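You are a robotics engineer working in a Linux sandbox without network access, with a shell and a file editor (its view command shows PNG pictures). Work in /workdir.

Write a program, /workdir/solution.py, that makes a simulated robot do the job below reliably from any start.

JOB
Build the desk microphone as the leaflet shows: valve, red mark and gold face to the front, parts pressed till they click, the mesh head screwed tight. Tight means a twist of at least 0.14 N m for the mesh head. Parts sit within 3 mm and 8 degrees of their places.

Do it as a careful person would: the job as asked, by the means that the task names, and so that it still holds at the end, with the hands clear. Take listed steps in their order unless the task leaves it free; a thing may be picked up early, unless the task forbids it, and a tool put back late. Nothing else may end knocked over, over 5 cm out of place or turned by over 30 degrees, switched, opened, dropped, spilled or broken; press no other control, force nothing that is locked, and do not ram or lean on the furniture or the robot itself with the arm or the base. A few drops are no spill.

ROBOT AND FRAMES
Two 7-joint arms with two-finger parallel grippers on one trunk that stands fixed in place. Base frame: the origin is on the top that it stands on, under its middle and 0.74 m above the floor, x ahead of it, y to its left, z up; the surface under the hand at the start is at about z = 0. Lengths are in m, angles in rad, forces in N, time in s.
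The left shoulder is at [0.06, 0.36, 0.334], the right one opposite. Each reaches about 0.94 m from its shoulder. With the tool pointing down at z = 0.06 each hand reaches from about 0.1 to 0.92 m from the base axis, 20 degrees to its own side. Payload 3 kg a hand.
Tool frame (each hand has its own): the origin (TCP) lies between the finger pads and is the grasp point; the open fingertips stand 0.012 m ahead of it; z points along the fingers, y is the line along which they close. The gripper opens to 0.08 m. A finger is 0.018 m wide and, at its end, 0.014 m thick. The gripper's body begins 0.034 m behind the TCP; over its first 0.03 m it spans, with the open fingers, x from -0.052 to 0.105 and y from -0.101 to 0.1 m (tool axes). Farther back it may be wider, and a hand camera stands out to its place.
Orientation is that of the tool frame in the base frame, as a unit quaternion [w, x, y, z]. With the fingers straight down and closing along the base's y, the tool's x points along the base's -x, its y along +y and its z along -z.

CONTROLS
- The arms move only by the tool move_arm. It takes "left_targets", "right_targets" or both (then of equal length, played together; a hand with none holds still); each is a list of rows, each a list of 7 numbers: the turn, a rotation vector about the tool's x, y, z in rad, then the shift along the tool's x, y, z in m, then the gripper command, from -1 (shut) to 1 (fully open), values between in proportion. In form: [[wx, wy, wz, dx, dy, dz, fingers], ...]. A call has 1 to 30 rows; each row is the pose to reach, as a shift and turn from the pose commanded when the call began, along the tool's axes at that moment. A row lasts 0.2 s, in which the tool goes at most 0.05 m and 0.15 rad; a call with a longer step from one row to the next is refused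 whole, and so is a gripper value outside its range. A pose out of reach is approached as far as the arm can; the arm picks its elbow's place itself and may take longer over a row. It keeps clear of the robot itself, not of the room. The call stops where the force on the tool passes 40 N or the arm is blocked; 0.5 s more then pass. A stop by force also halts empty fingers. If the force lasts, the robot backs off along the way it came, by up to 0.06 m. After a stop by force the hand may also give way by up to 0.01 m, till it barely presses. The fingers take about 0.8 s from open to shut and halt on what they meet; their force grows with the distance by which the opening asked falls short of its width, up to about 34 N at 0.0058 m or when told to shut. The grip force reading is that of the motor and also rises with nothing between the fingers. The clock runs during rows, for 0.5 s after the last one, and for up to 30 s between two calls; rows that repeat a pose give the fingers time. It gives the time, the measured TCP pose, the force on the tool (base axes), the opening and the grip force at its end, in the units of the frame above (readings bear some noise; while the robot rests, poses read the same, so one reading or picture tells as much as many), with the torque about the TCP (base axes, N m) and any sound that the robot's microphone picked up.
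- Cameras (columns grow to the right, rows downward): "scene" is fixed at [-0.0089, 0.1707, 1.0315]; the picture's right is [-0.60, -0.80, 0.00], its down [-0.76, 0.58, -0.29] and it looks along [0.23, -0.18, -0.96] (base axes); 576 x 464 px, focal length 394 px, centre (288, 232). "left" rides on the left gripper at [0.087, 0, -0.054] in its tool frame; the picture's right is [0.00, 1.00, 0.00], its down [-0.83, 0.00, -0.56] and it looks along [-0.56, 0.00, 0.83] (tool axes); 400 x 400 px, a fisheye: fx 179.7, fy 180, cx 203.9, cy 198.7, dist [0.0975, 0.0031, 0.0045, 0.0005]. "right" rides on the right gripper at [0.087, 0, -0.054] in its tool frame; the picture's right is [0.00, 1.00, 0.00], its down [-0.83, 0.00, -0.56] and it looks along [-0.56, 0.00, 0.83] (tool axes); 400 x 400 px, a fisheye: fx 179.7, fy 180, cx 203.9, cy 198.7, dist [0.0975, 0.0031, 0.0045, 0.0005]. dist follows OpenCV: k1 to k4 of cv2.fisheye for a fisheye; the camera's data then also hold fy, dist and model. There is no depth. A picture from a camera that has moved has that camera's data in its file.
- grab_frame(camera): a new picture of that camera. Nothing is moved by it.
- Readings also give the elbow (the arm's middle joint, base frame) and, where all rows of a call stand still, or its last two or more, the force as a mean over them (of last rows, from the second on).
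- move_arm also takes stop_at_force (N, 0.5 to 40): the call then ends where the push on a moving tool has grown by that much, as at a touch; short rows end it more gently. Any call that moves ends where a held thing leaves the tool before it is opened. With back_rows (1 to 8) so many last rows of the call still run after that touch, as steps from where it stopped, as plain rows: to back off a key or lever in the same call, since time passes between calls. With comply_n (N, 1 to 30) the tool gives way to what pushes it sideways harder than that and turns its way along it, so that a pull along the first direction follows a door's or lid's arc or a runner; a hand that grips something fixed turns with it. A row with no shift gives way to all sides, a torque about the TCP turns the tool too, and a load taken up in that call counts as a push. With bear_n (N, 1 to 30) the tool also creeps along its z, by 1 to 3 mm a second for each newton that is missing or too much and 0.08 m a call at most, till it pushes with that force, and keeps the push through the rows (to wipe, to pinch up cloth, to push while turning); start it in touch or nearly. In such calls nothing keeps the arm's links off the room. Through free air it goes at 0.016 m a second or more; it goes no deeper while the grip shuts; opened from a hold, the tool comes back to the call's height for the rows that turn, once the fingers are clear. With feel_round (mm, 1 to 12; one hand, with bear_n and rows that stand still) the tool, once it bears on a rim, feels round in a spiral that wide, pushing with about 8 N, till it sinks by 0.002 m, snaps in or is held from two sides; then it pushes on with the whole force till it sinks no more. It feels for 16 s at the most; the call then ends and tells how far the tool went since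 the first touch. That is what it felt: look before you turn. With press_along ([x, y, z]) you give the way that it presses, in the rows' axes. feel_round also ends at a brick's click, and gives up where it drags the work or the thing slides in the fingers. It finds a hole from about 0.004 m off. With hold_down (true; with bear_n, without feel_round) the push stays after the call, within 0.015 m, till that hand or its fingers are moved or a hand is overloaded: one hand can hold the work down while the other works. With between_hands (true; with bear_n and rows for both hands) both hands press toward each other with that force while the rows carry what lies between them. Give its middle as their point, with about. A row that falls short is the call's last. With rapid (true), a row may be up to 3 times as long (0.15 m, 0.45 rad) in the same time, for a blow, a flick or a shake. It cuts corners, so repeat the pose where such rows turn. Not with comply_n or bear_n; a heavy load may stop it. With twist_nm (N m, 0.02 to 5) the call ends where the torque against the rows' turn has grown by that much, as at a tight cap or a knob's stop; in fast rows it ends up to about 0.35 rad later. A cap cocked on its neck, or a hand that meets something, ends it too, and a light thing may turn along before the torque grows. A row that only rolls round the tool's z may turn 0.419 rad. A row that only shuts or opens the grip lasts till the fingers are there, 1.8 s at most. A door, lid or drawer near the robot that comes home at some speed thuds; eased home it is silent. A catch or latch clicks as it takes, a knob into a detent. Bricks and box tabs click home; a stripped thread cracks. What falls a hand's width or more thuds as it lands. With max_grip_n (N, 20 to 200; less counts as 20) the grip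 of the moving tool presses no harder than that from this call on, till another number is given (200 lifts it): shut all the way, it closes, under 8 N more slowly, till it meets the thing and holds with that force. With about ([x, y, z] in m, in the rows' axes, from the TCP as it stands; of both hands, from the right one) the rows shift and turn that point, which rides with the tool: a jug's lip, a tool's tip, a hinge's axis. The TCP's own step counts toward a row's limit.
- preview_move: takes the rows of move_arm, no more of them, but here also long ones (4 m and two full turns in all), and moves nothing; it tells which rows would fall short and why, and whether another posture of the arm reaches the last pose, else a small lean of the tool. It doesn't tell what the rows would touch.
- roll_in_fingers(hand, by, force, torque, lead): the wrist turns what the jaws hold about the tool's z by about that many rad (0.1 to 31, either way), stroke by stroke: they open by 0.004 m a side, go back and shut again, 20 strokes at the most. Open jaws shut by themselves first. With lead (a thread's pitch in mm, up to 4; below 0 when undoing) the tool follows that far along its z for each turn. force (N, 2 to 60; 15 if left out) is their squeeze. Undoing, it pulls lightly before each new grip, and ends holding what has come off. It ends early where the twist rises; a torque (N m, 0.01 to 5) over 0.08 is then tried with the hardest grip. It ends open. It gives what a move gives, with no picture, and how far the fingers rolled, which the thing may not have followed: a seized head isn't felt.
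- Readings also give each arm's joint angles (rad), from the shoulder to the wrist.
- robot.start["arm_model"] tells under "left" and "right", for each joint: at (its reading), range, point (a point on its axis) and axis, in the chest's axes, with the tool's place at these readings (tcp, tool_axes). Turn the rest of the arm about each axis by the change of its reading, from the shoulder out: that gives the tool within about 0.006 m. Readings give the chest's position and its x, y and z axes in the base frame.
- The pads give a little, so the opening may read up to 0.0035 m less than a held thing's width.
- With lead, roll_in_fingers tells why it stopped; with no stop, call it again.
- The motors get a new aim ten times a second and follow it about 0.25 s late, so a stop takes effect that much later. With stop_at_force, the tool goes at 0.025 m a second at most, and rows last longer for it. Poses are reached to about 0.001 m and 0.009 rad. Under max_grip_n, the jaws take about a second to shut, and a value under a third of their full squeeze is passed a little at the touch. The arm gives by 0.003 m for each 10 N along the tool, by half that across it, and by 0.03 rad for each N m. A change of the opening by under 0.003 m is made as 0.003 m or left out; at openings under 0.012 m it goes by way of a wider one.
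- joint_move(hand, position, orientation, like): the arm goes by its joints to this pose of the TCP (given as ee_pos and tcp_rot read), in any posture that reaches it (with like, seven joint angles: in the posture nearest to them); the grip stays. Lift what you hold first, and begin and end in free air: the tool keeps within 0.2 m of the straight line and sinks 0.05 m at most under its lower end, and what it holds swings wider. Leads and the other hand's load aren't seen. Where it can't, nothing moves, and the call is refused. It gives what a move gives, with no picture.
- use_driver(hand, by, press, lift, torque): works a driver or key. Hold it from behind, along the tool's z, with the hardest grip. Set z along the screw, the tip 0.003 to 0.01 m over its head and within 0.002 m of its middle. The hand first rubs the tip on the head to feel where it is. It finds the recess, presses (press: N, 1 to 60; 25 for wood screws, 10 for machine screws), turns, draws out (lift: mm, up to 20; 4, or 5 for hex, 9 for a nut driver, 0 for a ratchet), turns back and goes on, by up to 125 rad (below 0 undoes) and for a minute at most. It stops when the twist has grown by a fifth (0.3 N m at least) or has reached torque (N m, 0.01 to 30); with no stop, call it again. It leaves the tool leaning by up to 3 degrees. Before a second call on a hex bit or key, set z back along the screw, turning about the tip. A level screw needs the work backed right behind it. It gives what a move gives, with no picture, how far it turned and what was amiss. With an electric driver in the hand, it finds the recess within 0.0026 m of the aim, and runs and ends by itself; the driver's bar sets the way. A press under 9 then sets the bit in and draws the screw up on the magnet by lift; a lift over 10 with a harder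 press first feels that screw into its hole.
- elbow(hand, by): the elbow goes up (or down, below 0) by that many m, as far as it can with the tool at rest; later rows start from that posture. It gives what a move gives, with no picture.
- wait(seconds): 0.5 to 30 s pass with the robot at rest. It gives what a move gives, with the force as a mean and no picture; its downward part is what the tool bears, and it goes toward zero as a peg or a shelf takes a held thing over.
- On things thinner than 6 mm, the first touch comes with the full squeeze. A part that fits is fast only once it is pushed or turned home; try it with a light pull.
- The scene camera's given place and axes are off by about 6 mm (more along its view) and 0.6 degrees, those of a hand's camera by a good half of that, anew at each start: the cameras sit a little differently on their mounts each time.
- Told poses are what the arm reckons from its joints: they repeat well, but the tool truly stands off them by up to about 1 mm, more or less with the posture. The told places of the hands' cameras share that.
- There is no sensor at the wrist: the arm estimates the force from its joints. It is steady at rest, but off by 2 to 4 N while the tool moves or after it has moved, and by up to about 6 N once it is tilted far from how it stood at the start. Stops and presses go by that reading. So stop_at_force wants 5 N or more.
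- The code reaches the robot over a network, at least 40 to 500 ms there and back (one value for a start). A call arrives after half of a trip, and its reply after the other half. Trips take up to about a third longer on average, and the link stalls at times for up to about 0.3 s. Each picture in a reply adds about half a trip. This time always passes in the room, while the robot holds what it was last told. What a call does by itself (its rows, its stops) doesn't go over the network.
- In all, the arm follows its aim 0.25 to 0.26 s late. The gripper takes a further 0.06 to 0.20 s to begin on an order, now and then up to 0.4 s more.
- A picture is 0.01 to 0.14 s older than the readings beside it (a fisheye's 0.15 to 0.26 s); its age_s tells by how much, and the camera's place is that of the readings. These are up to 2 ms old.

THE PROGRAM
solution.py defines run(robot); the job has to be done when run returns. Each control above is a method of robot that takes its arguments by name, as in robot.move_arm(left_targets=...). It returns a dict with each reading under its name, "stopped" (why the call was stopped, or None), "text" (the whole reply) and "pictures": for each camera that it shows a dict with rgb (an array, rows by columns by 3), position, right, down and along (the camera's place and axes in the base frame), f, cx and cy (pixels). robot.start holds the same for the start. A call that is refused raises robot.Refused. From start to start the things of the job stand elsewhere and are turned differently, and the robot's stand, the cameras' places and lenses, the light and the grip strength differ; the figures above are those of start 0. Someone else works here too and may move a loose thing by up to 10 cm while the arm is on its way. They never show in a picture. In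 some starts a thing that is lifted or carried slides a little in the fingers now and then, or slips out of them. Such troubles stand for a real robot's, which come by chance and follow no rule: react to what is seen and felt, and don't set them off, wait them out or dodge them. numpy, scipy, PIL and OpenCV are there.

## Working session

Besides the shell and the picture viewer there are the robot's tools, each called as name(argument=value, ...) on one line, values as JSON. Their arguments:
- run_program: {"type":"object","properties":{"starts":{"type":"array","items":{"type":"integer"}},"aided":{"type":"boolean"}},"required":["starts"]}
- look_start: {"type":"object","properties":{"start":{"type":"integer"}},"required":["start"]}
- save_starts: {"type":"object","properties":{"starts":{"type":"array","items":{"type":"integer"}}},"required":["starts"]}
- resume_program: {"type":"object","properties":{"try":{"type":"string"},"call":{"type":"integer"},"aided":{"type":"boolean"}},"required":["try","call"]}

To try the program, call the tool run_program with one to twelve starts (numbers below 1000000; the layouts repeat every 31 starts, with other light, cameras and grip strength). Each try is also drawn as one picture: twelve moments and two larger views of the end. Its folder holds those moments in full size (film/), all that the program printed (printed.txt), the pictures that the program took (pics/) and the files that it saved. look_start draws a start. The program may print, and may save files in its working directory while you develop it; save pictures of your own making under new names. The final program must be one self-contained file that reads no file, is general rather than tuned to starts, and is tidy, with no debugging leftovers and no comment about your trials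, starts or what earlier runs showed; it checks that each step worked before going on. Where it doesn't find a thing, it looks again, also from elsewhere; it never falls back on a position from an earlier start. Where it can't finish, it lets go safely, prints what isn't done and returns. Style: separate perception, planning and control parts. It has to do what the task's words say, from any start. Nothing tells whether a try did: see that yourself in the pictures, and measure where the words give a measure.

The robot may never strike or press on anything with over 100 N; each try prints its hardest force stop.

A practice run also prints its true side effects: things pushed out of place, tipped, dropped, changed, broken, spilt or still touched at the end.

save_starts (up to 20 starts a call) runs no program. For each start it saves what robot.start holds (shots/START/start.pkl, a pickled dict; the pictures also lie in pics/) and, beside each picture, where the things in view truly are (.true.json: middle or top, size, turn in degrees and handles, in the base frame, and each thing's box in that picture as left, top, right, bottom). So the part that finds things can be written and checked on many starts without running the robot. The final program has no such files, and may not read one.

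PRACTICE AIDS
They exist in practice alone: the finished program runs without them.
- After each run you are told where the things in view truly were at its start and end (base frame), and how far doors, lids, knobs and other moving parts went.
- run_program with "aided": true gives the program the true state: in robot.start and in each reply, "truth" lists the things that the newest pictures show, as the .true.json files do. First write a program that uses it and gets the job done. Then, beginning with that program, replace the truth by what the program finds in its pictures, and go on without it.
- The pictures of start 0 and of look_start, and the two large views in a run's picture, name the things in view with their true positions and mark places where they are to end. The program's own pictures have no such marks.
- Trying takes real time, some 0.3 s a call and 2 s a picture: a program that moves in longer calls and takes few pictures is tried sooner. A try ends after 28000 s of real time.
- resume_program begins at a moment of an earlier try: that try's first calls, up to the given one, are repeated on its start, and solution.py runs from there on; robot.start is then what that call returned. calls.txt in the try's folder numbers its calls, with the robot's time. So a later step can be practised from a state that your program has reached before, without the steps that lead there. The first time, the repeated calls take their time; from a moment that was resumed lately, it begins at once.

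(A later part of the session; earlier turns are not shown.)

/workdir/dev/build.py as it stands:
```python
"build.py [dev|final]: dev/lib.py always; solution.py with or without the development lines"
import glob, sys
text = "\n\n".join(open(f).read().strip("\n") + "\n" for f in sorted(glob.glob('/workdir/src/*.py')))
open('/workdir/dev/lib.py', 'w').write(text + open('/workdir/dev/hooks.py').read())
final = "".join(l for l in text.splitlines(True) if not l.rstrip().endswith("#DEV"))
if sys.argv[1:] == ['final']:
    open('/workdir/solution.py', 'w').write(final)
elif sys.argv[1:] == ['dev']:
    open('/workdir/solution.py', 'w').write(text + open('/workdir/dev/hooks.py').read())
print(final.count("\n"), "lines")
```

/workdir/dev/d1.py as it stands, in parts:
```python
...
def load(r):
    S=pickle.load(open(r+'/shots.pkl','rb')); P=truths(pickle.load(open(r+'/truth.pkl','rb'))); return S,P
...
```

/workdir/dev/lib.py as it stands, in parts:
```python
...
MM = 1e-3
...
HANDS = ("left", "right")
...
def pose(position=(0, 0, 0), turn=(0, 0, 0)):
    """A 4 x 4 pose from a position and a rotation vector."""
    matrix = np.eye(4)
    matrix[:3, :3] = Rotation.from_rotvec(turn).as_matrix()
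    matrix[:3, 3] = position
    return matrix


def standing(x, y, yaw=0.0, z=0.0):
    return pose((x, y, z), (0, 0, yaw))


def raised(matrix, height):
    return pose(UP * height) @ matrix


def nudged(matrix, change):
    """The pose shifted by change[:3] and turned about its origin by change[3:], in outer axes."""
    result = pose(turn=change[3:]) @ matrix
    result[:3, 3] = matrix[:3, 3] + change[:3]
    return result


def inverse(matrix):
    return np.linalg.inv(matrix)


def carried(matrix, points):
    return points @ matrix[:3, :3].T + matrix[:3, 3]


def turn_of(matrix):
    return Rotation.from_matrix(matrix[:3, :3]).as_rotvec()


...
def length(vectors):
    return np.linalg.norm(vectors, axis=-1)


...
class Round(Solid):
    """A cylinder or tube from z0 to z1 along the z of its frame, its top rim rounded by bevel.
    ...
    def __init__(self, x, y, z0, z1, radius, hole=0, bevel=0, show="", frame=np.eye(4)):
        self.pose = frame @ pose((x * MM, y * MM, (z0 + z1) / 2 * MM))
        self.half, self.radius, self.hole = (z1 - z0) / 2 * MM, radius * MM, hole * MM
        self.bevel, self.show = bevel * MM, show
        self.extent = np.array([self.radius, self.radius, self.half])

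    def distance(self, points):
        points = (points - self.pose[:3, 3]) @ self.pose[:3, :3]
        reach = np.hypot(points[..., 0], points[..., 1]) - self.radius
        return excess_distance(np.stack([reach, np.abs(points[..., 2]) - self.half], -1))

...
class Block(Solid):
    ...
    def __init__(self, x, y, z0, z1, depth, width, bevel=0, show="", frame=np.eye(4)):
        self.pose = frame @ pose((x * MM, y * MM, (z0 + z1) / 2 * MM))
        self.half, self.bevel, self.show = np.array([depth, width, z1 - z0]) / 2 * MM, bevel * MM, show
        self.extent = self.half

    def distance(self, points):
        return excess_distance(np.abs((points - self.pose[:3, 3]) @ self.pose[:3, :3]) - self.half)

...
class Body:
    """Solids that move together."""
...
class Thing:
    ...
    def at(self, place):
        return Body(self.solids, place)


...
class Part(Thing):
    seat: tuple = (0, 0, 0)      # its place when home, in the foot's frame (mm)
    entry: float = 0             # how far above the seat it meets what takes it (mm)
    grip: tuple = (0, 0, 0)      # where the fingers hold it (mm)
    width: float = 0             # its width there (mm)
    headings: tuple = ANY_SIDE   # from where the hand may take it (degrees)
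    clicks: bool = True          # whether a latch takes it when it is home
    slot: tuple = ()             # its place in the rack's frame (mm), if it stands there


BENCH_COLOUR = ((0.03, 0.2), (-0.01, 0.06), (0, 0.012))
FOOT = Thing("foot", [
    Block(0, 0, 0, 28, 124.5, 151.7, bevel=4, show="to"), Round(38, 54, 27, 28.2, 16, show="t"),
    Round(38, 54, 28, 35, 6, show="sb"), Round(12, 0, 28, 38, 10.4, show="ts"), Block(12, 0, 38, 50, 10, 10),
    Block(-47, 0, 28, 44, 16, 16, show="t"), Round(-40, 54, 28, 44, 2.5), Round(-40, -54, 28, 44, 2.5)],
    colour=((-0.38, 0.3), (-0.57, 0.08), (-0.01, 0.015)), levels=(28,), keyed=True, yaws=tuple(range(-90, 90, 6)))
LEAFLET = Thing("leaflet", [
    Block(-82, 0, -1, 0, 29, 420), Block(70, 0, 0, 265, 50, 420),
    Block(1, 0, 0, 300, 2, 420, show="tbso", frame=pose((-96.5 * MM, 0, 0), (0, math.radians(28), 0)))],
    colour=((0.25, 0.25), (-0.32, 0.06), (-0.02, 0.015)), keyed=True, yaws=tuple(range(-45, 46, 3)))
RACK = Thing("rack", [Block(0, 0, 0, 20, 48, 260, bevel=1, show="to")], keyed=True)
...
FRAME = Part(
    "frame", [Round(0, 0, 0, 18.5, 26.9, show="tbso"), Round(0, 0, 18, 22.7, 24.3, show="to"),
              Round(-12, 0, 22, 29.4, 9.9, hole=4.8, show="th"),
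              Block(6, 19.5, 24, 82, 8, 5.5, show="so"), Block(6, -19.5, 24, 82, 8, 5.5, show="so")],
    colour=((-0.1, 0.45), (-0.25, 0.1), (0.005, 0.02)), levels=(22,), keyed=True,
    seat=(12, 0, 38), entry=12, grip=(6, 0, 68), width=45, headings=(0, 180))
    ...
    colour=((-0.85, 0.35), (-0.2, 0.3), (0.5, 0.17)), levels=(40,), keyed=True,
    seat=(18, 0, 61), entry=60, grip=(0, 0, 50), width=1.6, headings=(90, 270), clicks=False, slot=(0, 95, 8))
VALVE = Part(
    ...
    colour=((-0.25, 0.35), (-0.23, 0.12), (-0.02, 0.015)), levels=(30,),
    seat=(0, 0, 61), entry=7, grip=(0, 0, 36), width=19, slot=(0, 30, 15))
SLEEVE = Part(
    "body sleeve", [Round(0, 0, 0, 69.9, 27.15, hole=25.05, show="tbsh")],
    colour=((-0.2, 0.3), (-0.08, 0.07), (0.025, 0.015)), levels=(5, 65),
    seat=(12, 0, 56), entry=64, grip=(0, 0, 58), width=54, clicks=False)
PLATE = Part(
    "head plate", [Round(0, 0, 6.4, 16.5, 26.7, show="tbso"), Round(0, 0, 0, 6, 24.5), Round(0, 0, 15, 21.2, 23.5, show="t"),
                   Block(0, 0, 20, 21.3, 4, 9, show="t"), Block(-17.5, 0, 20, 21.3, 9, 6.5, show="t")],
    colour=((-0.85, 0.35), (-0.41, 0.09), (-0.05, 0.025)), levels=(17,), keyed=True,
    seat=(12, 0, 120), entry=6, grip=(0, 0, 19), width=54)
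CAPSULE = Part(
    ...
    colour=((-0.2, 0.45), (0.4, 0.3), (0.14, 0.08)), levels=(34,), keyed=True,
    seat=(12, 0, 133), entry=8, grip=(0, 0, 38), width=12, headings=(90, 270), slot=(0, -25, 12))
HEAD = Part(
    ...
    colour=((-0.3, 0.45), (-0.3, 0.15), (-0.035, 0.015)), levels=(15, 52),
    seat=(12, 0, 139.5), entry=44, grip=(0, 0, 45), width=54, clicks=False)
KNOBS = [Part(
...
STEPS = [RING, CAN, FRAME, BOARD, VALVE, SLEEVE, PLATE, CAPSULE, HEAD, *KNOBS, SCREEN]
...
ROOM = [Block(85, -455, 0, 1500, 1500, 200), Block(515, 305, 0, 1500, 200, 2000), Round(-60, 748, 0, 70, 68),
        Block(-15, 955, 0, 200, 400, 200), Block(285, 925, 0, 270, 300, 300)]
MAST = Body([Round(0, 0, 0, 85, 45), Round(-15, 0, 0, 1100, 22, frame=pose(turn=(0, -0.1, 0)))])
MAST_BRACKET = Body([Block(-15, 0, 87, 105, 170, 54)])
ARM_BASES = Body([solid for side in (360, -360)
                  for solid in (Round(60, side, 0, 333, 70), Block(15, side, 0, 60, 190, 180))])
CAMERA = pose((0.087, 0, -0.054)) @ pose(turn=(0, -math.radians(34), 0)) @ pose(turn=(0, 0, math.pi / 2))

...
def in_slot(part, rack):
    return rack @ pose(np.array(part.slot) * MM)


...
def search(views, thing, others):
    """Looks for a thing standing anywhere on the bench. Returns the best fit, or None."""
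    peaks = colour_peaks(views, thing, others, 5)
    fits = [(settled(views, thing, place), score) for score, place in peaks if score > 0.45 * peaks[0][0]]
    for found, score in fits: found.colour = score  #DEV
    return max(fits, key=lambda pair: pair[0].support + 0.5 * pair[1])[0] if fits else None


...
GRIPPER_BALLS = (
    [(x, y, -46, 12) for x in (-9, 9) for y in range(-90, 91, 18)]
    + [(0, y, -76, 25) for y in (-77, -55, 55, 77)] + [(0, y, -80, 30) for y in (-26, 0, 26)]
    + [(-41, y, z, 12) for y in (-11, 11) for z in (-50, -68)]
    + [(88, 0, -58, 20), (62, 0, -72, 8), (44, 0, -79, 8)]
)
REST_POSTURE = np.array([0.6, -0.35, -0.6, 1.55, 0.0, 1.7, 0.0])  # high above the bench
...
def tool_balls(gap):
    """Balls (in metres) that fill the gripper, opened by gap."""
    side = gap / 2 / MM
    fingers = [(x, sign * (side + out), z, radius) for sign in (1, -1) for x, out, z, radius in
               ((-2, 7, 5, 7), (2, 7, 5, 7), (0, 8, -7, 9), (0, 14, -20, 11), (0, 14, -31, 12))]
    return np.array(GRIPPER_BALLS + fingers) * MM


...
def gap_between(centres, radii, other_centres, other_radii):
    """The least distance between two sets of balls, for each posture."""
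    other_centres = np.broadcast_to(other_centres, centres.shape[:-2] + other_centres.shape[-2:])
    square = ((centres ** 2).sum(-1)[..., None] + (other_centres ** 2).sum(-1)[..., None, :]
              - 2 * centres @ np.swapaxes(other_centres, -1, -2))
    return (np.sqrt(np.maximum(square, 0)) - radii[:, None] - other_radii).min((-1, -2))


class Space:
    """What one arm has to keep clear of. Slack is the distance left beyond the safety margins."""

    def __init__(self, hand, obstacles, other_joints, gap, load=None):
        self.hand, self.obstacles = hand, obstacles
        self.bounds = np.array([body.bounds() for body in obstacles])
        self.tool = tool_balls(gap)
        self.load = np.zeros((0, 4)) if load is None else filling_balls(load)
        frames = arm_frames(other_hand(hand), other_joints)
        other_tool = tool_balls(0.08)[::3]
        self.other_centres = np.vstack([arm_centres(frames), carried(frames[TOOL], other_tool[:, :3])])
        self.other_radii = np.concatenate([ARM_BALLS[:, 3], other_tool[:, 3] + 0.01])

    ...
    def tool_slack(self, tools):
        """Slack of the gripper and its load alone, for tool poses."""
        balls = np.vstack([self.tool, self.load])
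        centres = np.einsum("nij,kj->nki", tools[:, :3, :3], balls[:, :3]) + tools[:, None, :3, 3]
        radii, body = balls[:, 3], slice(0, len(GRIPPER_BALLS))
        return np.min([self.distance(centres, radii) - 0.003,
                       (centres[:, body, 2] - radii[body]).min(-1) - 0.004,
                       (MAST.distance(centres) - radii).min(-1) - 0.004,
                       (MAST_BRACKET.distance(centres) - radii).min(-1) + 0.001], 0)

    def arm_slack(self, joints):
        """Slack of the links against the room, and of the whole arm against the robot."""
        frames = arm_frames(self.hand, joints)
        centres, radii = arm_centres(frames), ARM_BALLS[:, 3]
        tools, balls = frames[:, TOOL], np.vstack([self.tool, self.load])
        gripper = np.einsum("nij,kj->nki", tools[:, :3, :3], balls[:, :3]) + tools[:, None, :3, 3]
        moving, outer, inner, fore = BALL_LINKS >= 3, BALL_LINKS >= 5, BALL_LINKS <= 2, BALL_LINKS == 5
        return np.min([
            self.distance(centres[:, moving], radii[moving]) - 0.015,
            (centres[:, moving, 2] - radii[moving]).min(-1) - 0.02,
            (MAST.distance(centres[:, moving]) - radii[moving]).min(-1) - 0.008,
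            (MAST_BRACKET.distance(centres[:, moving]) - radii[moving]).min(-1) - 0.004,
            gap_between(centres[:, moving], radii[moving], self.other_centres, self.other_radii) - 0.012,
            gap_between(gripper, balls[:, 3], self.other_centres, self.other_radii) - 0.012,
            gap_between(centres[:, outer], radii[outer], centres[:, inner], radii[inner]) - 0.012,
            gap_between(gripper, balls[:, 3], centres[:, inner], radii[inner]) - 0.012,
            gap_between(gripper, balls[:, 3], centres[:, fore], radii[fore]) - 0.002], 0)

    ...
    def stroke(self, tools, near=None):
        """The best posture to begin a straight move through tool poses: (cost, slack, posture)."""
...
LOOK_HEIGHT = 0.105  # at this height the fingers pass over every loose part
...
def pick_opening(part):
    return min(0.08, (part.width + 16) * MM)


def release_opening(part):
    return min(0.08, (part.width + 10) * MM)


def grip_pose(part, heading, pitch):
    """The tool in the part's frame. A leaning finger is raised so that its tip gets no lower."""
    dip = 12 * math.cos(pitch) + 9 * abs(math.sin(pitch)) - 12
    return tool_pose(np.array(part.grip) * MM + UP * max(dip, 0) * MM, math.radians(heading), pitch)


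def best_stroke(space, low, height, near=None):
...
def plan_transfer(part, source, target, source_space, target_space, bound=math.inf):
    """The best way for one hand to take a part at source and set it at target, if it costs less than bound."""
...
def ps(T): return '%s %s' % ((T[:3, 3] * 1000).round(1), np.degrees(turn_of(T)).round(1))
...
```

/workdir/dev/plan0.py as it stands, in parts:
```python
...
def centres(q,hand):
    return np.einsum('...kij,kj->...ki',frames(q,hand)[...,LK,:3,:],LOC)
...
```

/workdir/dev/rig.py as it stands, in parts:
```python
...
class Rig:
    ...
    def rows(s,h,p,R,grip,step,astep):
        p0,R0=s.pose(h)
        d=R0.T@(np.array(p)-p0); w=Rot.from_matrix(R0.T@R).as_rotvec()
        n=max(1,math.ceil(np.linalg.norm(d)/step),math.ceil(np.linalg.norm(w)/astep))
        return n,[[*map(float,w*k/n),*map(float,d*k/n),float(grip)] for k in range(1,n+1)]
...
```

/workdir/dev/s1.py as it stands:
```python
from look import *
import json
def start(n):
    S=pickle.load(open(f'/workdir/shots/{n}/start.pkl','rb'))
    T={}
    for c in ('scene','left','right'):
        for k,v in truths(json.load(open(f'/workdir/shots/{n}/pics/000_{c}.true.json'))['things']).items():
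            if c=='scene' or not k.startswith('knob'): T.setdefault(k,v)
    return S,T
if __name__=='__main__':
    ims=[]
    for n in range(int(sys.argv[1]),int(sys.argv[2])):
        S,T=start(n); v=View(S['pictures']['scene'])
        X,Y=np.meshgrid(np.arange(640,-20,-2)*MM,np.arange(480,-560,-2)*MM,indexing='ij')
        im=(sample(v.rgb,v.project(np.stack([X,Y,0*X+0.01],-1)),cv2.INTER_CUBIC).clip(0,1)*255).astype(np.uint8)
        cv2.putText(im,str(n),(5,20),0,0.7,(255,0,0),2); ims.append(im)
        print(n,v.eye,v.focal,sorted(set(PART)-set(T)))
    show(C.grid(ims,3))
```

```bash
cd /workdir && cp -r src dev/src_ctx5 && python - <<'E'
import re
p='src/2_kit.py'; s=open(p).read()
s=s.replace('''    slot: tuple = ()             # its place in the rack's frame (mm), if it stands there
''','''    slot: tuple = ()             # its place in the rack's frame (mm), if it stands there
    base: Thing = None           # the part that takes it, if that is not the foot
''')
s=s.replace("clicks=False, slot=(0, 95, 8))","clicks=False, slot=(0, 95, 8),\n    base=FRAME)")
s=s.replace("width=19, slot=(0, 30, 15))","width=19, slot=(0, 30, 15), base=FRAME)")
s=s.replace("grip=(0, 0, 58), width=54, clicks=False)","grip=(0, 0, 58), width=54, clicks=False, base=FRAME)")
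s=s.replace("grip=(0, 0, 19), width=54)","grip=(0, 0, 19), width=54, base=SLEEVE)")
s=s.replace("slot=(0, -25, 12))","slot=(0, -25, 12), base=PLATE)")
s=s.replace("grip=(0, 0, 45), width=54, clicks=False)","grip=(0, 0, 45), width=54, clicks=False, base=PLATE)")
s=s.replace('''CAMERA = pose(''','''ARM_GUARDS = Body([Round(60, side, 0, 152, 106) for side in (360, -360)])  # the robot keeps its hands out of these
ROBOT_BODY = [MAST, MAST_BRACKET, ARM_BASES]
CAMERA = pose(''')
open(p,'w').write(s)

p='src/4_planning.py'; s=open(p).read()
s=s.replace('''    def __init__(self, hand, obstacles, other_joints, gap, load=None):
        self.hand, self.obstacles = hand, obstacles
''','''    def __init__(self, hand, obstacles, other_joints, gap, load=None, barred=()):
        self.hand, self.obstacles = hand, obstacles
        self.barred = barred  # tool poses that the robot would not go to
''')
s=s.replace('''                       (MAST_BRACKET.distance(centres) - radii).min(-1) + 0.001], 0)
''','''                       (MAST_BRACKET.distance(centres) - radii).min(-1) + 0.001,
                       (ARM_GUARDS.distance(centres[:, own]) - radii[own]).min(-1) - 0.002], 0)

    def bars(self, tool):
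        return any(length((tool - barred)[:3, 3]) < 0.03 and length(turn_of(tool @ inverse(barred))) < 0.12
                   for barred in self.barred)
''')
s=s.replace("radii, body = balls[:, 3], slice(0, len(GRIPPER_BALLS))","radii, body, own = balls[:, 3], slice(len(GRIPPER_BALLS)), slice(len(self.tool))")
s=s.replace('''            gap_between(centres[:, moving], radii[moving], self.other_centres''','''            (ARM_GUARDS.distance(centres[:, outer]) - radii[outer]).min(-1) - 0.002,
            gap_between(centres[:, moving], radii[moving], self.other_centres''')
open(p,'w').write(s)
E
python dev/build.py; cat > dev/p1.py <<'E'
"planner on the true layouts"
from s1 import *
import lib
def bench(n):
    S,P=start(n); s=P['valve'][1,3]+0.275; rack=standing(0.315,-0.305+s)
    places={PART[k]:v for k,v in P.items() if k in PART}; places[LEAFLET]=P['leaflet']; places[RACK]=rack
    for p in STEPS:
        if p.slot: places[p]=in_slot(p,rack)
    return places,[Body([x],rack) for x in ROOM]
if __name__=='__main__':
  for n in map(int,sys.argv[1:]) if sys.argv[1:] else range(31):
    places,room=bench(n); out=[]; t=time.time()
    for part in STEPS:
        seat=places[FOOT]@pose(np.array(part.seat)*MM); best=None
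        for h in HANDS:
            a=Space(h,room+[t_.at(p) for t_,p in places.items()],REST_POSTURE,pick_opening(part))
            b=Space(h,room+[t_.at(p) for t_,p in places.items() if t_ is not part],REST_POSTURE,release_opening(part))
            best=plan_transfer(part,places[part],seat,a,b,best.cost if best else math.inf) or best
        nm=part.name.split()[-1][:4]
        if best is None: out.append(nm+':NONE')
        else:
            p=-math.degrees(math.asin(best.take.low[2,0]))
            if best.cost>6 or abs(p)>25: out.append('%s:%s%.0f c%.0f s%.0f/%.0f'%(nm,best.hand[0],p,best.cost,best.take.slack*1000,best.set.slack*1000))
        places[part]=seat
    print(n,' '.join(out),'%.0fs'%(time.time()-t),flush=True)
E
cd dev; export OMP_NUM_THREADS=1; (python p1.py $(seq 0 15) > a.txt &  python p1.py $(seq 16 30) > b.txt; wait); cat a.txt b.txt
```

```text
1499 lines
0  21s
1  18s
2  16s
3  18s
4 fram:NONE 17s
5  17s
6 plat:l30 c5 s0/6 21s
7  24s
8 plat:l30 c4 s4/6 22s
9  26s
10 knob:l-30 c3 s5/6 23s
11  22s
12  24s
13 plat:l30 c17 s-3/6 20s
14  22s
15 knob:l-30 c4 s5/6 19s
16 fram:l-30 c3 s2/25 16s
17 plat:NONE 16s
18 plat:l30 c5 s2/6 15s
19 slee:r-30 c3 s4/11 knob:l-30 c3 s5/6 19s
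20  14s
21 knob:l-30 c4 s5/6 17s
22 fram:NONE knob:l-30 c4 s5/6 15s
23 knob:l-40 c4 s5/6 21s
24  26s
25 fram:NONE plat:NONE 17s
26 knob:l-30 c4 s5/6 25s
27  22s
28 plat:l30 c5 s1/6 knob:l-30 c3 s5/6 23s
29 plat:l30 c4 s4/6 24s
30  19s
```

```bash
cd /workdir/dev && cat > p2.py <<'E'
from p1 import *
def why(sp,tool):
    B=sp.tool; C=carried(tool,B[:,:3]); out=[]
    for n,b in [('mast',MAST),('brk',MAST_BRACKET),('guard',ARM_GUARDS)]+list(zip(sp.names,sp.obstacles)):
        d=b.distance(C)-B[:,3]; out.append((d.min(),n))
    out.append(((C[:len(GRIPPER_BALLS),2]-B[:len(GRIPPER_BALLS),3]).min(),'bench'))
    return ' '.join('%s %.0f'%(n[-6:],d*1000) for d,n in sorted(out)[:2])
for n,part in ((4,FRAME),(22,FRAME),(25,FRAME),(17,PLATE),(25,PLATE),(13,PLATE)):
    places,room=bench(n)
    for p in STEPS[:STEPS.index(part)]: places[p]=places[FOOT]@pose(np.array(p.seat)*MM)
    print('==',n,part.name,ps(places[part]),'foot',ps(places[FOOT]),'rack',places[RACK][:2,3])
    res=[]
    for h in HANDS:
        sp=Space(h,room+[t.at(p) for t,p in places.items()],REST_POSTURE,pick_opening(part)); sp.names=['room']*len(room)+[t.name for t in places]
        sb=Space(h,room+[t.at(p) for t,p in places.items() if t is not part],REST_POSTURE,release_opening(part))
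        for pitch in np.radians(np.arange(-50,51,10)):
            for hd in part.headings:
                g=grip_pose(part,hd,pitch); low=places[part]@g; rise=max(0.05,LOOK_HEIGHT-low[2,3])
                tools=np.array([raised(low,rise*s) for s in (1,.66,.33,0)]); ts=sp.tool_slack(tools).min()
                if ts<-0.03: continue
                c,a,q=sp.stroke(tools[[0,3]])
                st=best_stroke(sb,places[FOOT]@pose(np.array(part.seat)*MM)@g,part.entry*MM+.025)
                res.append((min(ts,a),h,math.degrees(pitch),hd,ts*1000,a*1000,st.slack*1000,why(sp,low)))
    for r in sorted(res,key=lambda r:-r[0])[:5]: print('  %s pitch %.0f head %d tool %.0f arm %.0f set %.0f %s'%r[1:])
E
python p2.py
```

```text
== 4 frame [ 124. -183.    0.] [  0.   0. -32.] foot [280. -71.   0.] [  0.   0. -13.] rack [ 0.315 -0.305]
  left pitch -50 head 180 tool -7 arm 11 set 25 guard -5 frame 7
  left pitch 50 head 0 tool -7 arm -2 set -28 guard -5 frame 7
  left pitch -40 head 180 tool -10 arm 24 set 25 guard -8 frame 7
  left pitch -30 head 180 tool -14 arm 21 set 25 guard -12 frame 7
  left pitch 30 head 0 tool -14 arm 1 set 25 guard -12 frame 7
== 22 frame [ 118. -185.    0.] [  0.   0. -28.] foot [302. -56.   0.] [ 0.  0. -4.] rack [ 0.315 -0.305]
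  left pitch -50 head 180 tool -13 arm -1 set 25 guard -11 frame 7
  left pitch -40 head 180 tool -17 arm 15 set 25 guard -15 frame 7
  left pitch -30 head 180 tool -20 arm 15 set 25 guard -18 frame 7
  left pitch 30 head 0 tool -20 arm -5 set 25 guard -18 frame 7
  left pitch 20 head 0 tool -23 arm 12 set 25 guard -21 frame 7
== 25 frame [  98. -224.    0.] [  0.   0. -18.] foot [265. -94.   0.] [0. 0. 6.] rack [ 0.315 -0.355]
== 17 head plate [ 191. -361.    0.] [ 0.  0. 16.] foot [ 302. -116.    0.] [ 0.  0. 16.] rack [ 0.315 -0.355]
  left pitch -50 head 15 tool -7 arm 23 set 6 guard -5 apsule 7
  left pitch -50 head 0 tool -9 arm 3 set 6 guard -7  plate 8
  right pitch -50 head 0 tool -9 arm -2 set 6 guard -7  plate 8
  left pitch -50 head 345 tool -9 arm -10 set 6 guard -7  plate 8
  right pitch -50 head 345 tool -9 arm -10 set 6 guard -7  plate 8
== 25 head plate [ 197. -348.    0.] [ 0.  0. -2.] foot [265. -94.   0.] [0. 0. 6.] rack [ 0.315 -0.355]
  left pitch -50 head 30 tool -2 arm 25 set 6 guard 0 apsule 1
  left pitch -50 head 15 tool -2 arm 6 set 6 guard -0  plate 8
  right pitch -50 head 15 tool -2 arm 3 set 6 guard -0  plate 8
  right pitch -50 head 30 tool -2 arm -4 set 6 guard 0 apsule 1
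  left pitch 30 head 225 tool -4 arm 25 set 6 rack -1 guard -0
== 13 head plate [ 185. -321.    0.] [  0.   0. -35.] foot [292. -40.   0.] [0. 0. 6.] rack [ 0.315 -0.305]
  left pitch 30 head 255 tool -3 arm 15 set 6 guard -1 rack 7
  left pitch -50 head 75 tool -8 arm 25 set 6 guard -6 apsule 7
  left pitch 30 head 270 tool -9 arm 20 set 6 guard -7 bench 8
  left pitch -50 head 60 tool -9 arm 11 set 6 guard -7  plate 8
  right pitch -50 head 60 tool -9 arm -2 set 6 guard -7  plate 8
```

```bash
cd /workdir/dev && cat e_prev.py; cat c3.py; python c3.py 2>&1 | cut -c1-150 | head -70
```

```text
import sys; sys.path.insert(0,'/workdir/dev')
from exp import *
def run(robot):
    rig=Rig(robot); out=[]; rng=np.random.default_rng(1)
    def space(h): return Space(h,[Body([Block(300,0,0,190,600,1200)])],rig.arms[other_hand(h)].joints,0.06)
    def go(h,q):
        p=space(h).route(rig.arms[h].joints,q); return p is not None and not rig.arms[h].follow(p)
    for h in HANDS: rig.arms[h].fingers(0.06); go(h,REST_POSTURE)
    for h,s in (('left',1),('right',-1)):
        a=rig.arms[h]
        for (x,y),yaws in (((0.3,-0.2),(-60,-20,20,60,100)),((0.3,0.15),(-100,-50,0,50)),((0.25,0),(-90,-45,0,45))):
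            for yaw in yaws:
                T=tool_pose((x,s*y,0.26),s*math.radians(yaw)); st=best_stroke(space(h),T,0,a.joints)
                if st.posture is None or not go(h,st.posture): print('skip',h,x,y,yaw); continue
                for k in range(7):
                    z=rng.uniform(0.015,0.2); pitch=rng.choice([0,0,0.17,-0.17,-0.35,0.35])
                    cy={-0.2:-0.36,0.15:0.36,0:0}[y]; ang=math.radians(rng.uniform(-10,70) if y<0 else rng.uniform(-70,10) if y>0 else rng.uniform(-50,50))
                    c=np.array([0.06 if y else 0,s*cy,z]); d=np.array([math.cos(ang),s*math.sin(ang),0])
                    A=tool_pose(c+0.27*d,s*math.radians(yaw),pitch); B=tool_pose(c+0.05*d,s*math.radians(yaw),pitch)
                    rows=[a.row(A)]+[a.row(nudged(A,np.r_[-d*0.22*i/22,0,0,0])) for i in range(1,23)]
                    r=robot.preview_move(**{h+'_targets':rows})
                    out.append(dict(hand=h,q=a.joints,other=rig.arms[other_hand(h)].joints,A=A,d=d,text=r['text']))
        go(h,REST_POSTURE)
    pickle.dump(out,open('prev.pkl','wb')); print(len(out)); print(out[0]['text'][:900])
from c1 import *
import re, cam as C
O=pickle.load(open('/workdir/runs/017_start33/prev.pkl','rb'))
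B=tool_balls(0.06); free=[]; hit=[]
for o in O:
    m=re.search(r'row ([\d, ]+) \(row (\d+): ([^;]*);',o['text']); k=int(m.group(2)) if m else 24; why=m.group(3) if m else ''
    s=1 if o['d'][1]*0+o['A'][1,3]>0 else -1
    for j in range(1,k):
        T=nudged(o['A'],np.r_[-o['d']*0.01*(j-1),0,0,0]); G=carried(T,B[:,:3]); free.append(np.c_[G,B[:,3]])
    if 'body' in why and k>1:
        T=nudged(o['A'],np.r_[-o['d']*0.01*(k-1),0,0,0]); G=carried(T,B[:,:3]); hit.append((np.c_[G,B[:,3]],o))
F=np.vstack(free); ims=[]
for z in (0.02,0.05,0.08,0.11,0.14,0.17):
    im=np.full((420,420,3),255,np.uint8); P=lambda x,y:(int((x+0.05)*1400),int((0.5-abs(y))*1400))
    for x,y,zz,r in F:
        if abs(zz-z)<r: cv2.circle(im,P(x,y),int(1400*math.sqrt(r*r-(zz-z)**2)),(150,220,150),-1)
    for r in (0.07,0.1): cv2.circle(im,P(0.06,0.36),int(1400*r),(0,0,255),1)
    cv2.rectangle(im,P(-0.08,0.45),P(0.11,0.27),(0,0,255),1); cv2.putText(im,str(z),(5,15),0,0.5,(0,0,0)); ims.append(im)
C.save('m.png',np.vstack([np.hstack(ims[:3]),np.hstack(ims[3:])]))
```

```bash
cd /workdir/dev && cat > c4.py <<'E'
from c1 import *
import re
O=pickle.load(open('/workdir/runs/017_start33/prev.pkl','rb'))
B=tool_balls(0.06); print(O[3]['text'][-700:]); rows=[]
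for o in O:
    m=re.search(r'row ([\d, ]+) \(row (\d+): ([^;]*);([^)]*)\)',o['text'])
    if not m or 'body' not in m.group(3): continue
    k=int(m.group(2)); short=float(re.search(r'short by ([\d.]+)',m.group(4)).group(1))
    if k==1: continue
    T=nudged(o['A'],np.r_[-o['d']*(0.01*(k-1)-short),0,0,0]); G=carried(T,B[:,:3])
    d=ARM_GUARDS.distance(G)-B[:,3]; i=d.argmin(); m_=(MAST.distance(G)-B[:,3]).min(); b=(MAST_BRACKET.distance(G)-B[:,3]).min(); a=(ARM_BASES.distance(G)-B[:,3]).min()
    rows.append((d[i],'%s guard %4.0f ball %s at %s | mast %.0f brk %.0f base %.0f short %.0f'%(o['hand'][0],d[i]*1000,(B[i]*1000).round(),(G[i]*1000).round(),m_*1000,b*1000,a*1000,short*1000)))
for r in sorted(rows): print(r[1])
E
python c4.py
```

```text
left hand would fall short: row 1, 2, 3, 4, 5, 6, 7, 8, 9, 10, 11, 12, 13, 14, 15, 16, 17, 18, 19, 20, 21, 22, 23 (row 1: the arm is stretched; short by 0.064 m and 0.087 rad; no clear posture reaches the last pose from here)
l guard   -8 ball [ 88.   0. -58.  20.] at [ 167. -407.  158.] | mast 311 brk 293 base 26 short 10
r guard   -5 ball [  9.  90. -46.  12.] at [170. 384.  70.] | mast 276 brk 260 base 31 short 13
r guard   -5 ball [ -9. -90. -46.  12.] at [173. 363.  74.] | mast 345 brk 328 base 31 short 12
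l guard   -4 ball [ -9.  90. -46.  12.] at [ 172. -340.   67.] | mast 314 brk 303 base 32 short 5
r guard   -4 ball [ 88.   0. -58.  20.] at [134. 263. 113.] | mast 232 brk 225 base 32 short 10
r guard   -4 ball [ 88.   0. -58.  20.] at [ 69. 238.  43.] | mast 111 brk 96 base 12 short 9
l guard   -4 ball [  9. -90. -46.  12.] at [ 161. -306.  139.] | mast 216 brk 191 base 32 short 6
l guard   -4 ball [  9. -90. -46.  12.] at [ 166. -320.  156.] | mast 194 brk 179 base 31 short 9
r guard   -3 ball [  9. -90. -46.  12.] at [154. 295. 154.] | mast 267 brk 248 base 32 short 10
l guard   -3 ball [  9. -90. -46.  12.] at [ 167. -318.  139.] | mast 233 brk 208 base 33 short 5
l guard   -3 ball [  9. -90. -46.  12.] at [ 90. 249.  62.] | mast 188 brk 171 base 9 short 9
r guard   -3 ball [  9.  90. -46.  12.] at [166. 314.  97.] | mast 227 brk 203 base 33 short 5
r guard   -2 ball [  9.  90. -46.  12.] at [150. 287.  72.] | mast 91 brk 80 base 23 short 4
l guard   -2 ball [ 88.   0. -58.  20.] at [ 161. -288.  101.] | mast 150 brk 136 base 34 short 10
l guard   -2 ball [ 88.   0. -58.  20.] at [  88. -239.  114.] | mast 125 brk 106 base 34 short 8
l guard   -2 ball [ 88.   0. -58.  20.] at [ 170. -303.  112.] | mast 169 brk 153 base 34 short 12
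l guard   -2 ball [  9. -90. -46.  12.] at [ 107. -254.   92.] | mast 97 brk 97 base 21 short 6
r guard   -2 ball [ 88.   0. -58.  20.] at [183. 342. 144.] | mast 328 brk 317 base 34 short 6
l guard   -2 ball [  9.  90. -46.  12.] at [161. 303.  83.] | mast 191 brk 171 base 34 short 8
l guard   -1 ball [ -9.  90. -46.  12.] at [121. 260.  75.] | mast 116 brk 96 base 9 short 6
r guard   -1 ball [  9. -90. -46.  12.] at [161. 300. 108.] | mast 267 brk 250 base 35 short 4
r guard   -1 ball [ 88.   0. -58.  20.] at [151. 274. 125.] | mast 250 brk 240 base 35 short 4
l guard   -1 ball [ 88.   0. -58.  20.] at [ 161. -286.   62.] | mast 149 brk 135 base 31 short 9
r guard   -1 ball [  9.  90. -46.  12.] at [ 119. -259.   62.] | mast 210 brk 194 base 3 short 13
l guard    0 ball [  0.  44. -20.  11.] at [ 107. -254.  157.] | mast 214 brk 196 base 6 short 5
r guard    0 ball [ 88.   0. -58.  20.] at [182. 327.  97.] | mast 255 brk 232 base 36 short 4
r guard    1 ball [ 88.   0. -58.  20.] at [ 152. -273.   84.] | mast 132 brk 118 base 28 short 10
l guard    1 ball [ 88.   0. -58.  20.] at [ 168. -293.  111.] | mast 274 brk 263 base 37 short 4
r guard    1 ball [  0. -77. -76.  25.] at [156. 269. 141.] | mast 238 brk 224 base 37 short 6
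l guard    1 ball [  9.  90. -46.  12.] at [ 137. -269.  137.] | mast 234 brk 218 base 37 short 4
r guard    2 ball [  0. -77. -76.  25.] at [151. 264. 158.] | mast 230 brk 218 base 37 short 11
r guard    2 ball [-2. 37.  5.  7.] at [108. 258. 158.] | mast 156 brk 142 base -5 short 6
l guard    2 ball [ 88.   0. -58.  20.] at [174. 302.  97.] | mast 182 brk 161 base 38 short 12
l guard    3 ball [ 88.   0. -58.  20.] at [ 175. -301.  109.] | mast 170 brk 151 base 39 short 7
l guard    5 ball [ 88.   0. -58.  20.] at [ 129. -249.   88.] | mast 99 brk 86 base 20 short 9
r guard    6 ball [ 88.   0. -58.  20.] at [136. 252.  54.] | mast 168 brk 143 base 12 short 4
r guard   24 ball [ 88.   0. -58.  20.] at [ 164. -252.  100.] | mast 123 brk 105 base 50 short 5
r guard   29 ball [ 88.   0. -58.  20.] at [197. 288. 126.] | mast 184 brk 158 base 65 short 8
l guard   31 ball [ 88.   0. -58.  20.] at [ 196. -282.   90.] | mast 172 brk 148 base 67 short 11
l guard   37 ball [ 88.   0. -58.  20.] at [ 114. -206.  134.] | mast 100 brk 71 base 73 short 9
l guard   41 ball [ 88.   0. -58.  20.] at [ 101. -201.  172.] | mast 116 brk 90 base 74 short 6
l guard   55 ball [  9. -90. -46.  12.] at [151. 226. 189.] | mast 221 brk 201 base 80 short 10
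l guard   63 ball [ -9. -90. -46.  12.] at [235. 364. 182.] | mast 388 brk 371 base 93 short 5
r guard   68 ball [ 2. 37.  5.  7.] at [ 237. -326.  160.] | mast 311 brk 288 base 80 short 8
l guard   71 ball [ 88.   0. -58.  20.] at [189. 371. 240.] | mast 345 brk 319 base 39 short 12
l guard   75 ball [ 88.   0. -58.  20.] at [216. 333. 230.] | mast 344 brk 313 base 69 short 5
r guard   78 ball [ -9.  90. -46.  12.] at [ 52. 164.  68.] | mast -8 brk -12 base 94 short 4
l guard   79 ball [ 88.   0. -58.  20.] at [  73. -155.  102.] | mast 18 brk -4 base 102 short 4
r guard   80 ball [ 88.   0. -58.  20.] at [ 73. 155. 104.] | mast 18 brk -4 base 103 short 4
r guard   81 ball [ 88.   0. -58.  20.] at [ 213. -345.  241.] | mast 352 brk 323 base 63 short 10
r guard   82 ball [ 88.   0. -58.  20.] at [ 237. -378.  223.] | mast 391 brk 362 base 88 short 6
r guard   83 ball [  9. -90. -46.  12.] at [ 251. -395.  189.] | mast 340 brk 314 base 112 short 6
r guard   89 ball [  9.  90. -46.  12.] at [ 210. -291.  234.] | mast 323 brk 299 base 84 short 7
l guard   91 ball [ 88.   0. -58.  20.] at [ 83. 144. 116.] | mast 7 brk -9 base 118 short 10
l guard  106 ball [  9. -90. -46.  12.] at [  71. -136.   82.] | mast -18 brk -17 base 124 short 9
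r guard  110 ball [ 88.   0. -58.  20.] at [ 96. 130. 179.] | mast 87 brk 78 base 143 short 8
r guard  112 ball [ 88.   0. -58.  20.] at [ 64. 138. 216.] | mast 61 brk 68 base 132 short 10
l guard  113 ball [ 88.   0. -58.  20.] at [ 93. 123. 111.] | mast 6 brk -13 base 136 short 5
r guard  116 ball [ -9.  90. -46.  12.] at [ 23. 150. 222.] | mast 16 brk 75 base 131 short 10
r guard  118 ball [ 88.   0. -58.  20.] at [  41. -117.   91.] | mast 10 brk -10 base 137 short 12
l guard  119 ball [ -9. -90. -46.  12.] at [  16. -153.  229.] | mast 10 brk 80 base 129 short 9
r guard  120 ball [  9.  90. -46.  12.] at [ 63. 123. 165.] | mast 2 brk 2 base 155 short 5
l guard  121 ball [ -9.  90. -46.  12.] at [ 67. 122. 165.] | mast -10 brk 2 base 156 short 6
r guard  125 ball [  9.  90. -46.  12.] at [ 77. 123. 190.] | mast 3 brk 35 base 156 short 9
l guard  126 ball [ 88.   0. -58.  20.] at [  48. -117.  200.] | mast 36 brk 14 base 154 short 10
l guard  127 ball [  9. -90. -46.  12.] at [  80. -127.  207.] | mast 14 brk 44 base 151 short 9
l guard  127 ball [  9. -90. -46.  12.] at [  74. -122.  196.] | mast 3 brk 35 base 156 short 9
r guard  129 ball [  0. -77. -76.  25.] at [  48. -100.  114.] | mast 6 brk -14 base 147 short 10
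l guard  132 ball [ 88.   0. -58.  20.] at [ 99. 106. 168.] | mast 10 brk 26 base 167 short 9
r guard  133 ball [ 88.   0. -58.  20.] at [124. 109.  59.] | mast 56 brk 29 base 141 short 10
r guard  133 ball [  9.  90. -46.  12.] at [106. 114. 154.] | mast 19 brk 27 base 169 short 5
l guard  133 ball [ -9. -90. -46.  12.] at [  41. -110.  118.] | mast 8 brk -12 base 158 short 13
r guard  137 ball [  9. -90. -46.  12.] at [  90. -117.  207.] | mast 11 brk 57 base 163 short 10
r guard  142 ball [  9.  90. -46.  12.] at [102. 107. 185.] | mast 16 brk 50 base 174 short 10
r guard  148 ball [-41.  11. -68.  12.] at [ 73.  95. 115.] | mast 0 brk 2 base 172 short 10
r guard  151 ball [ 88.   0. -58.  20.] at [ 48. -83. 139.] | mast 3 brk -17 base 173 short 10
l guard  152 ball [  9. -90. -46.  12.] at [112. -95. 141.] | mast 19 brk 15 base 181 short 9
r guard  154 ball [-41.  11. -50.  12.] at [ 56.  88. 118.] | mast 1 brk -7 base 178 short 8
r guard  154 ball [  0.  77. -76.  25.] at [133.  85. 137.] | mast -7 brk -23 base 168 short 9
r guard  156 ball [ 88.   0. -58.  20.] at [ 30. -80.  79.] | mast -2 brk -20 base 171 short 13
r guard  157 ball [ 88.   0. -58.  20.] at [112. -85. 188.] | mast 17 brk -3 base 190 short 4
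l guard  158 ball [ 88.   0. -58.  20.] at [  5.  87. 196.] | mast 2 brk 55 base 183 short 9
r guard  159 ball [ 88.   0. -58.  20.] at [118. -81. 128.] | mast 19 brk -8 base 181 short 8
r guard  166 ball [ -9. -90. -46.  12.] at [120. -83.  87.] | mast 61 brk 32 base 177 short 10
r guard  166 ball [ 88.   0. -58.  20.] at [  0. -87. 220.] | mast -0 brk 78 base 182 short 4
l guard  166 ball [ 88.   0. -58.  20.] at [114.  73. 128.] | mast 18 brk -11 base 189 short 6
l guard  167 ball [ -9. -90. -46.  12.] at [-11. -91. 200.] | mast 2 brk 38 base 197 short 6
l guard  171 ball [ 88.   0. -58.  20.] at [ 99.  88. 240.] | mast 9 brk 38 base 185 short 12
l guard  172 ball [ -9.  90. -46.  12.] at [  8.  78. 186.] | mast 24 brk 23 base 205 short 6
r guard  172 ball [ 88.   0. -58.  20.] at [108. -66. 161.] | mast 15 brk -6 base 208 short 10
l guard  175 ball [ 88.   0. -58.  20.] at [ 96. -64. 182.] | mast 94 brk 70 base 208 short 9
l guard  177 ball [ -9.  90. -46.  12.] at [121.  72.  75.] | mast 58 brk 27 base 187 short 10
l guard  177 ball [  9.  90. -46.  12.] at [113.  69. 154.] | mast 11 brk -9 base 209 short 6
r guard  189 ball [ 88.   0. -58.  20.] at [ 92. -87. 275.] | mast 6 brk 73 base 185 short 5
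r guard  198 ball [-41.  11. -50.  12.] at [ 78.  64. 240.] | mast 7 brk 80 base 209 short 10
```

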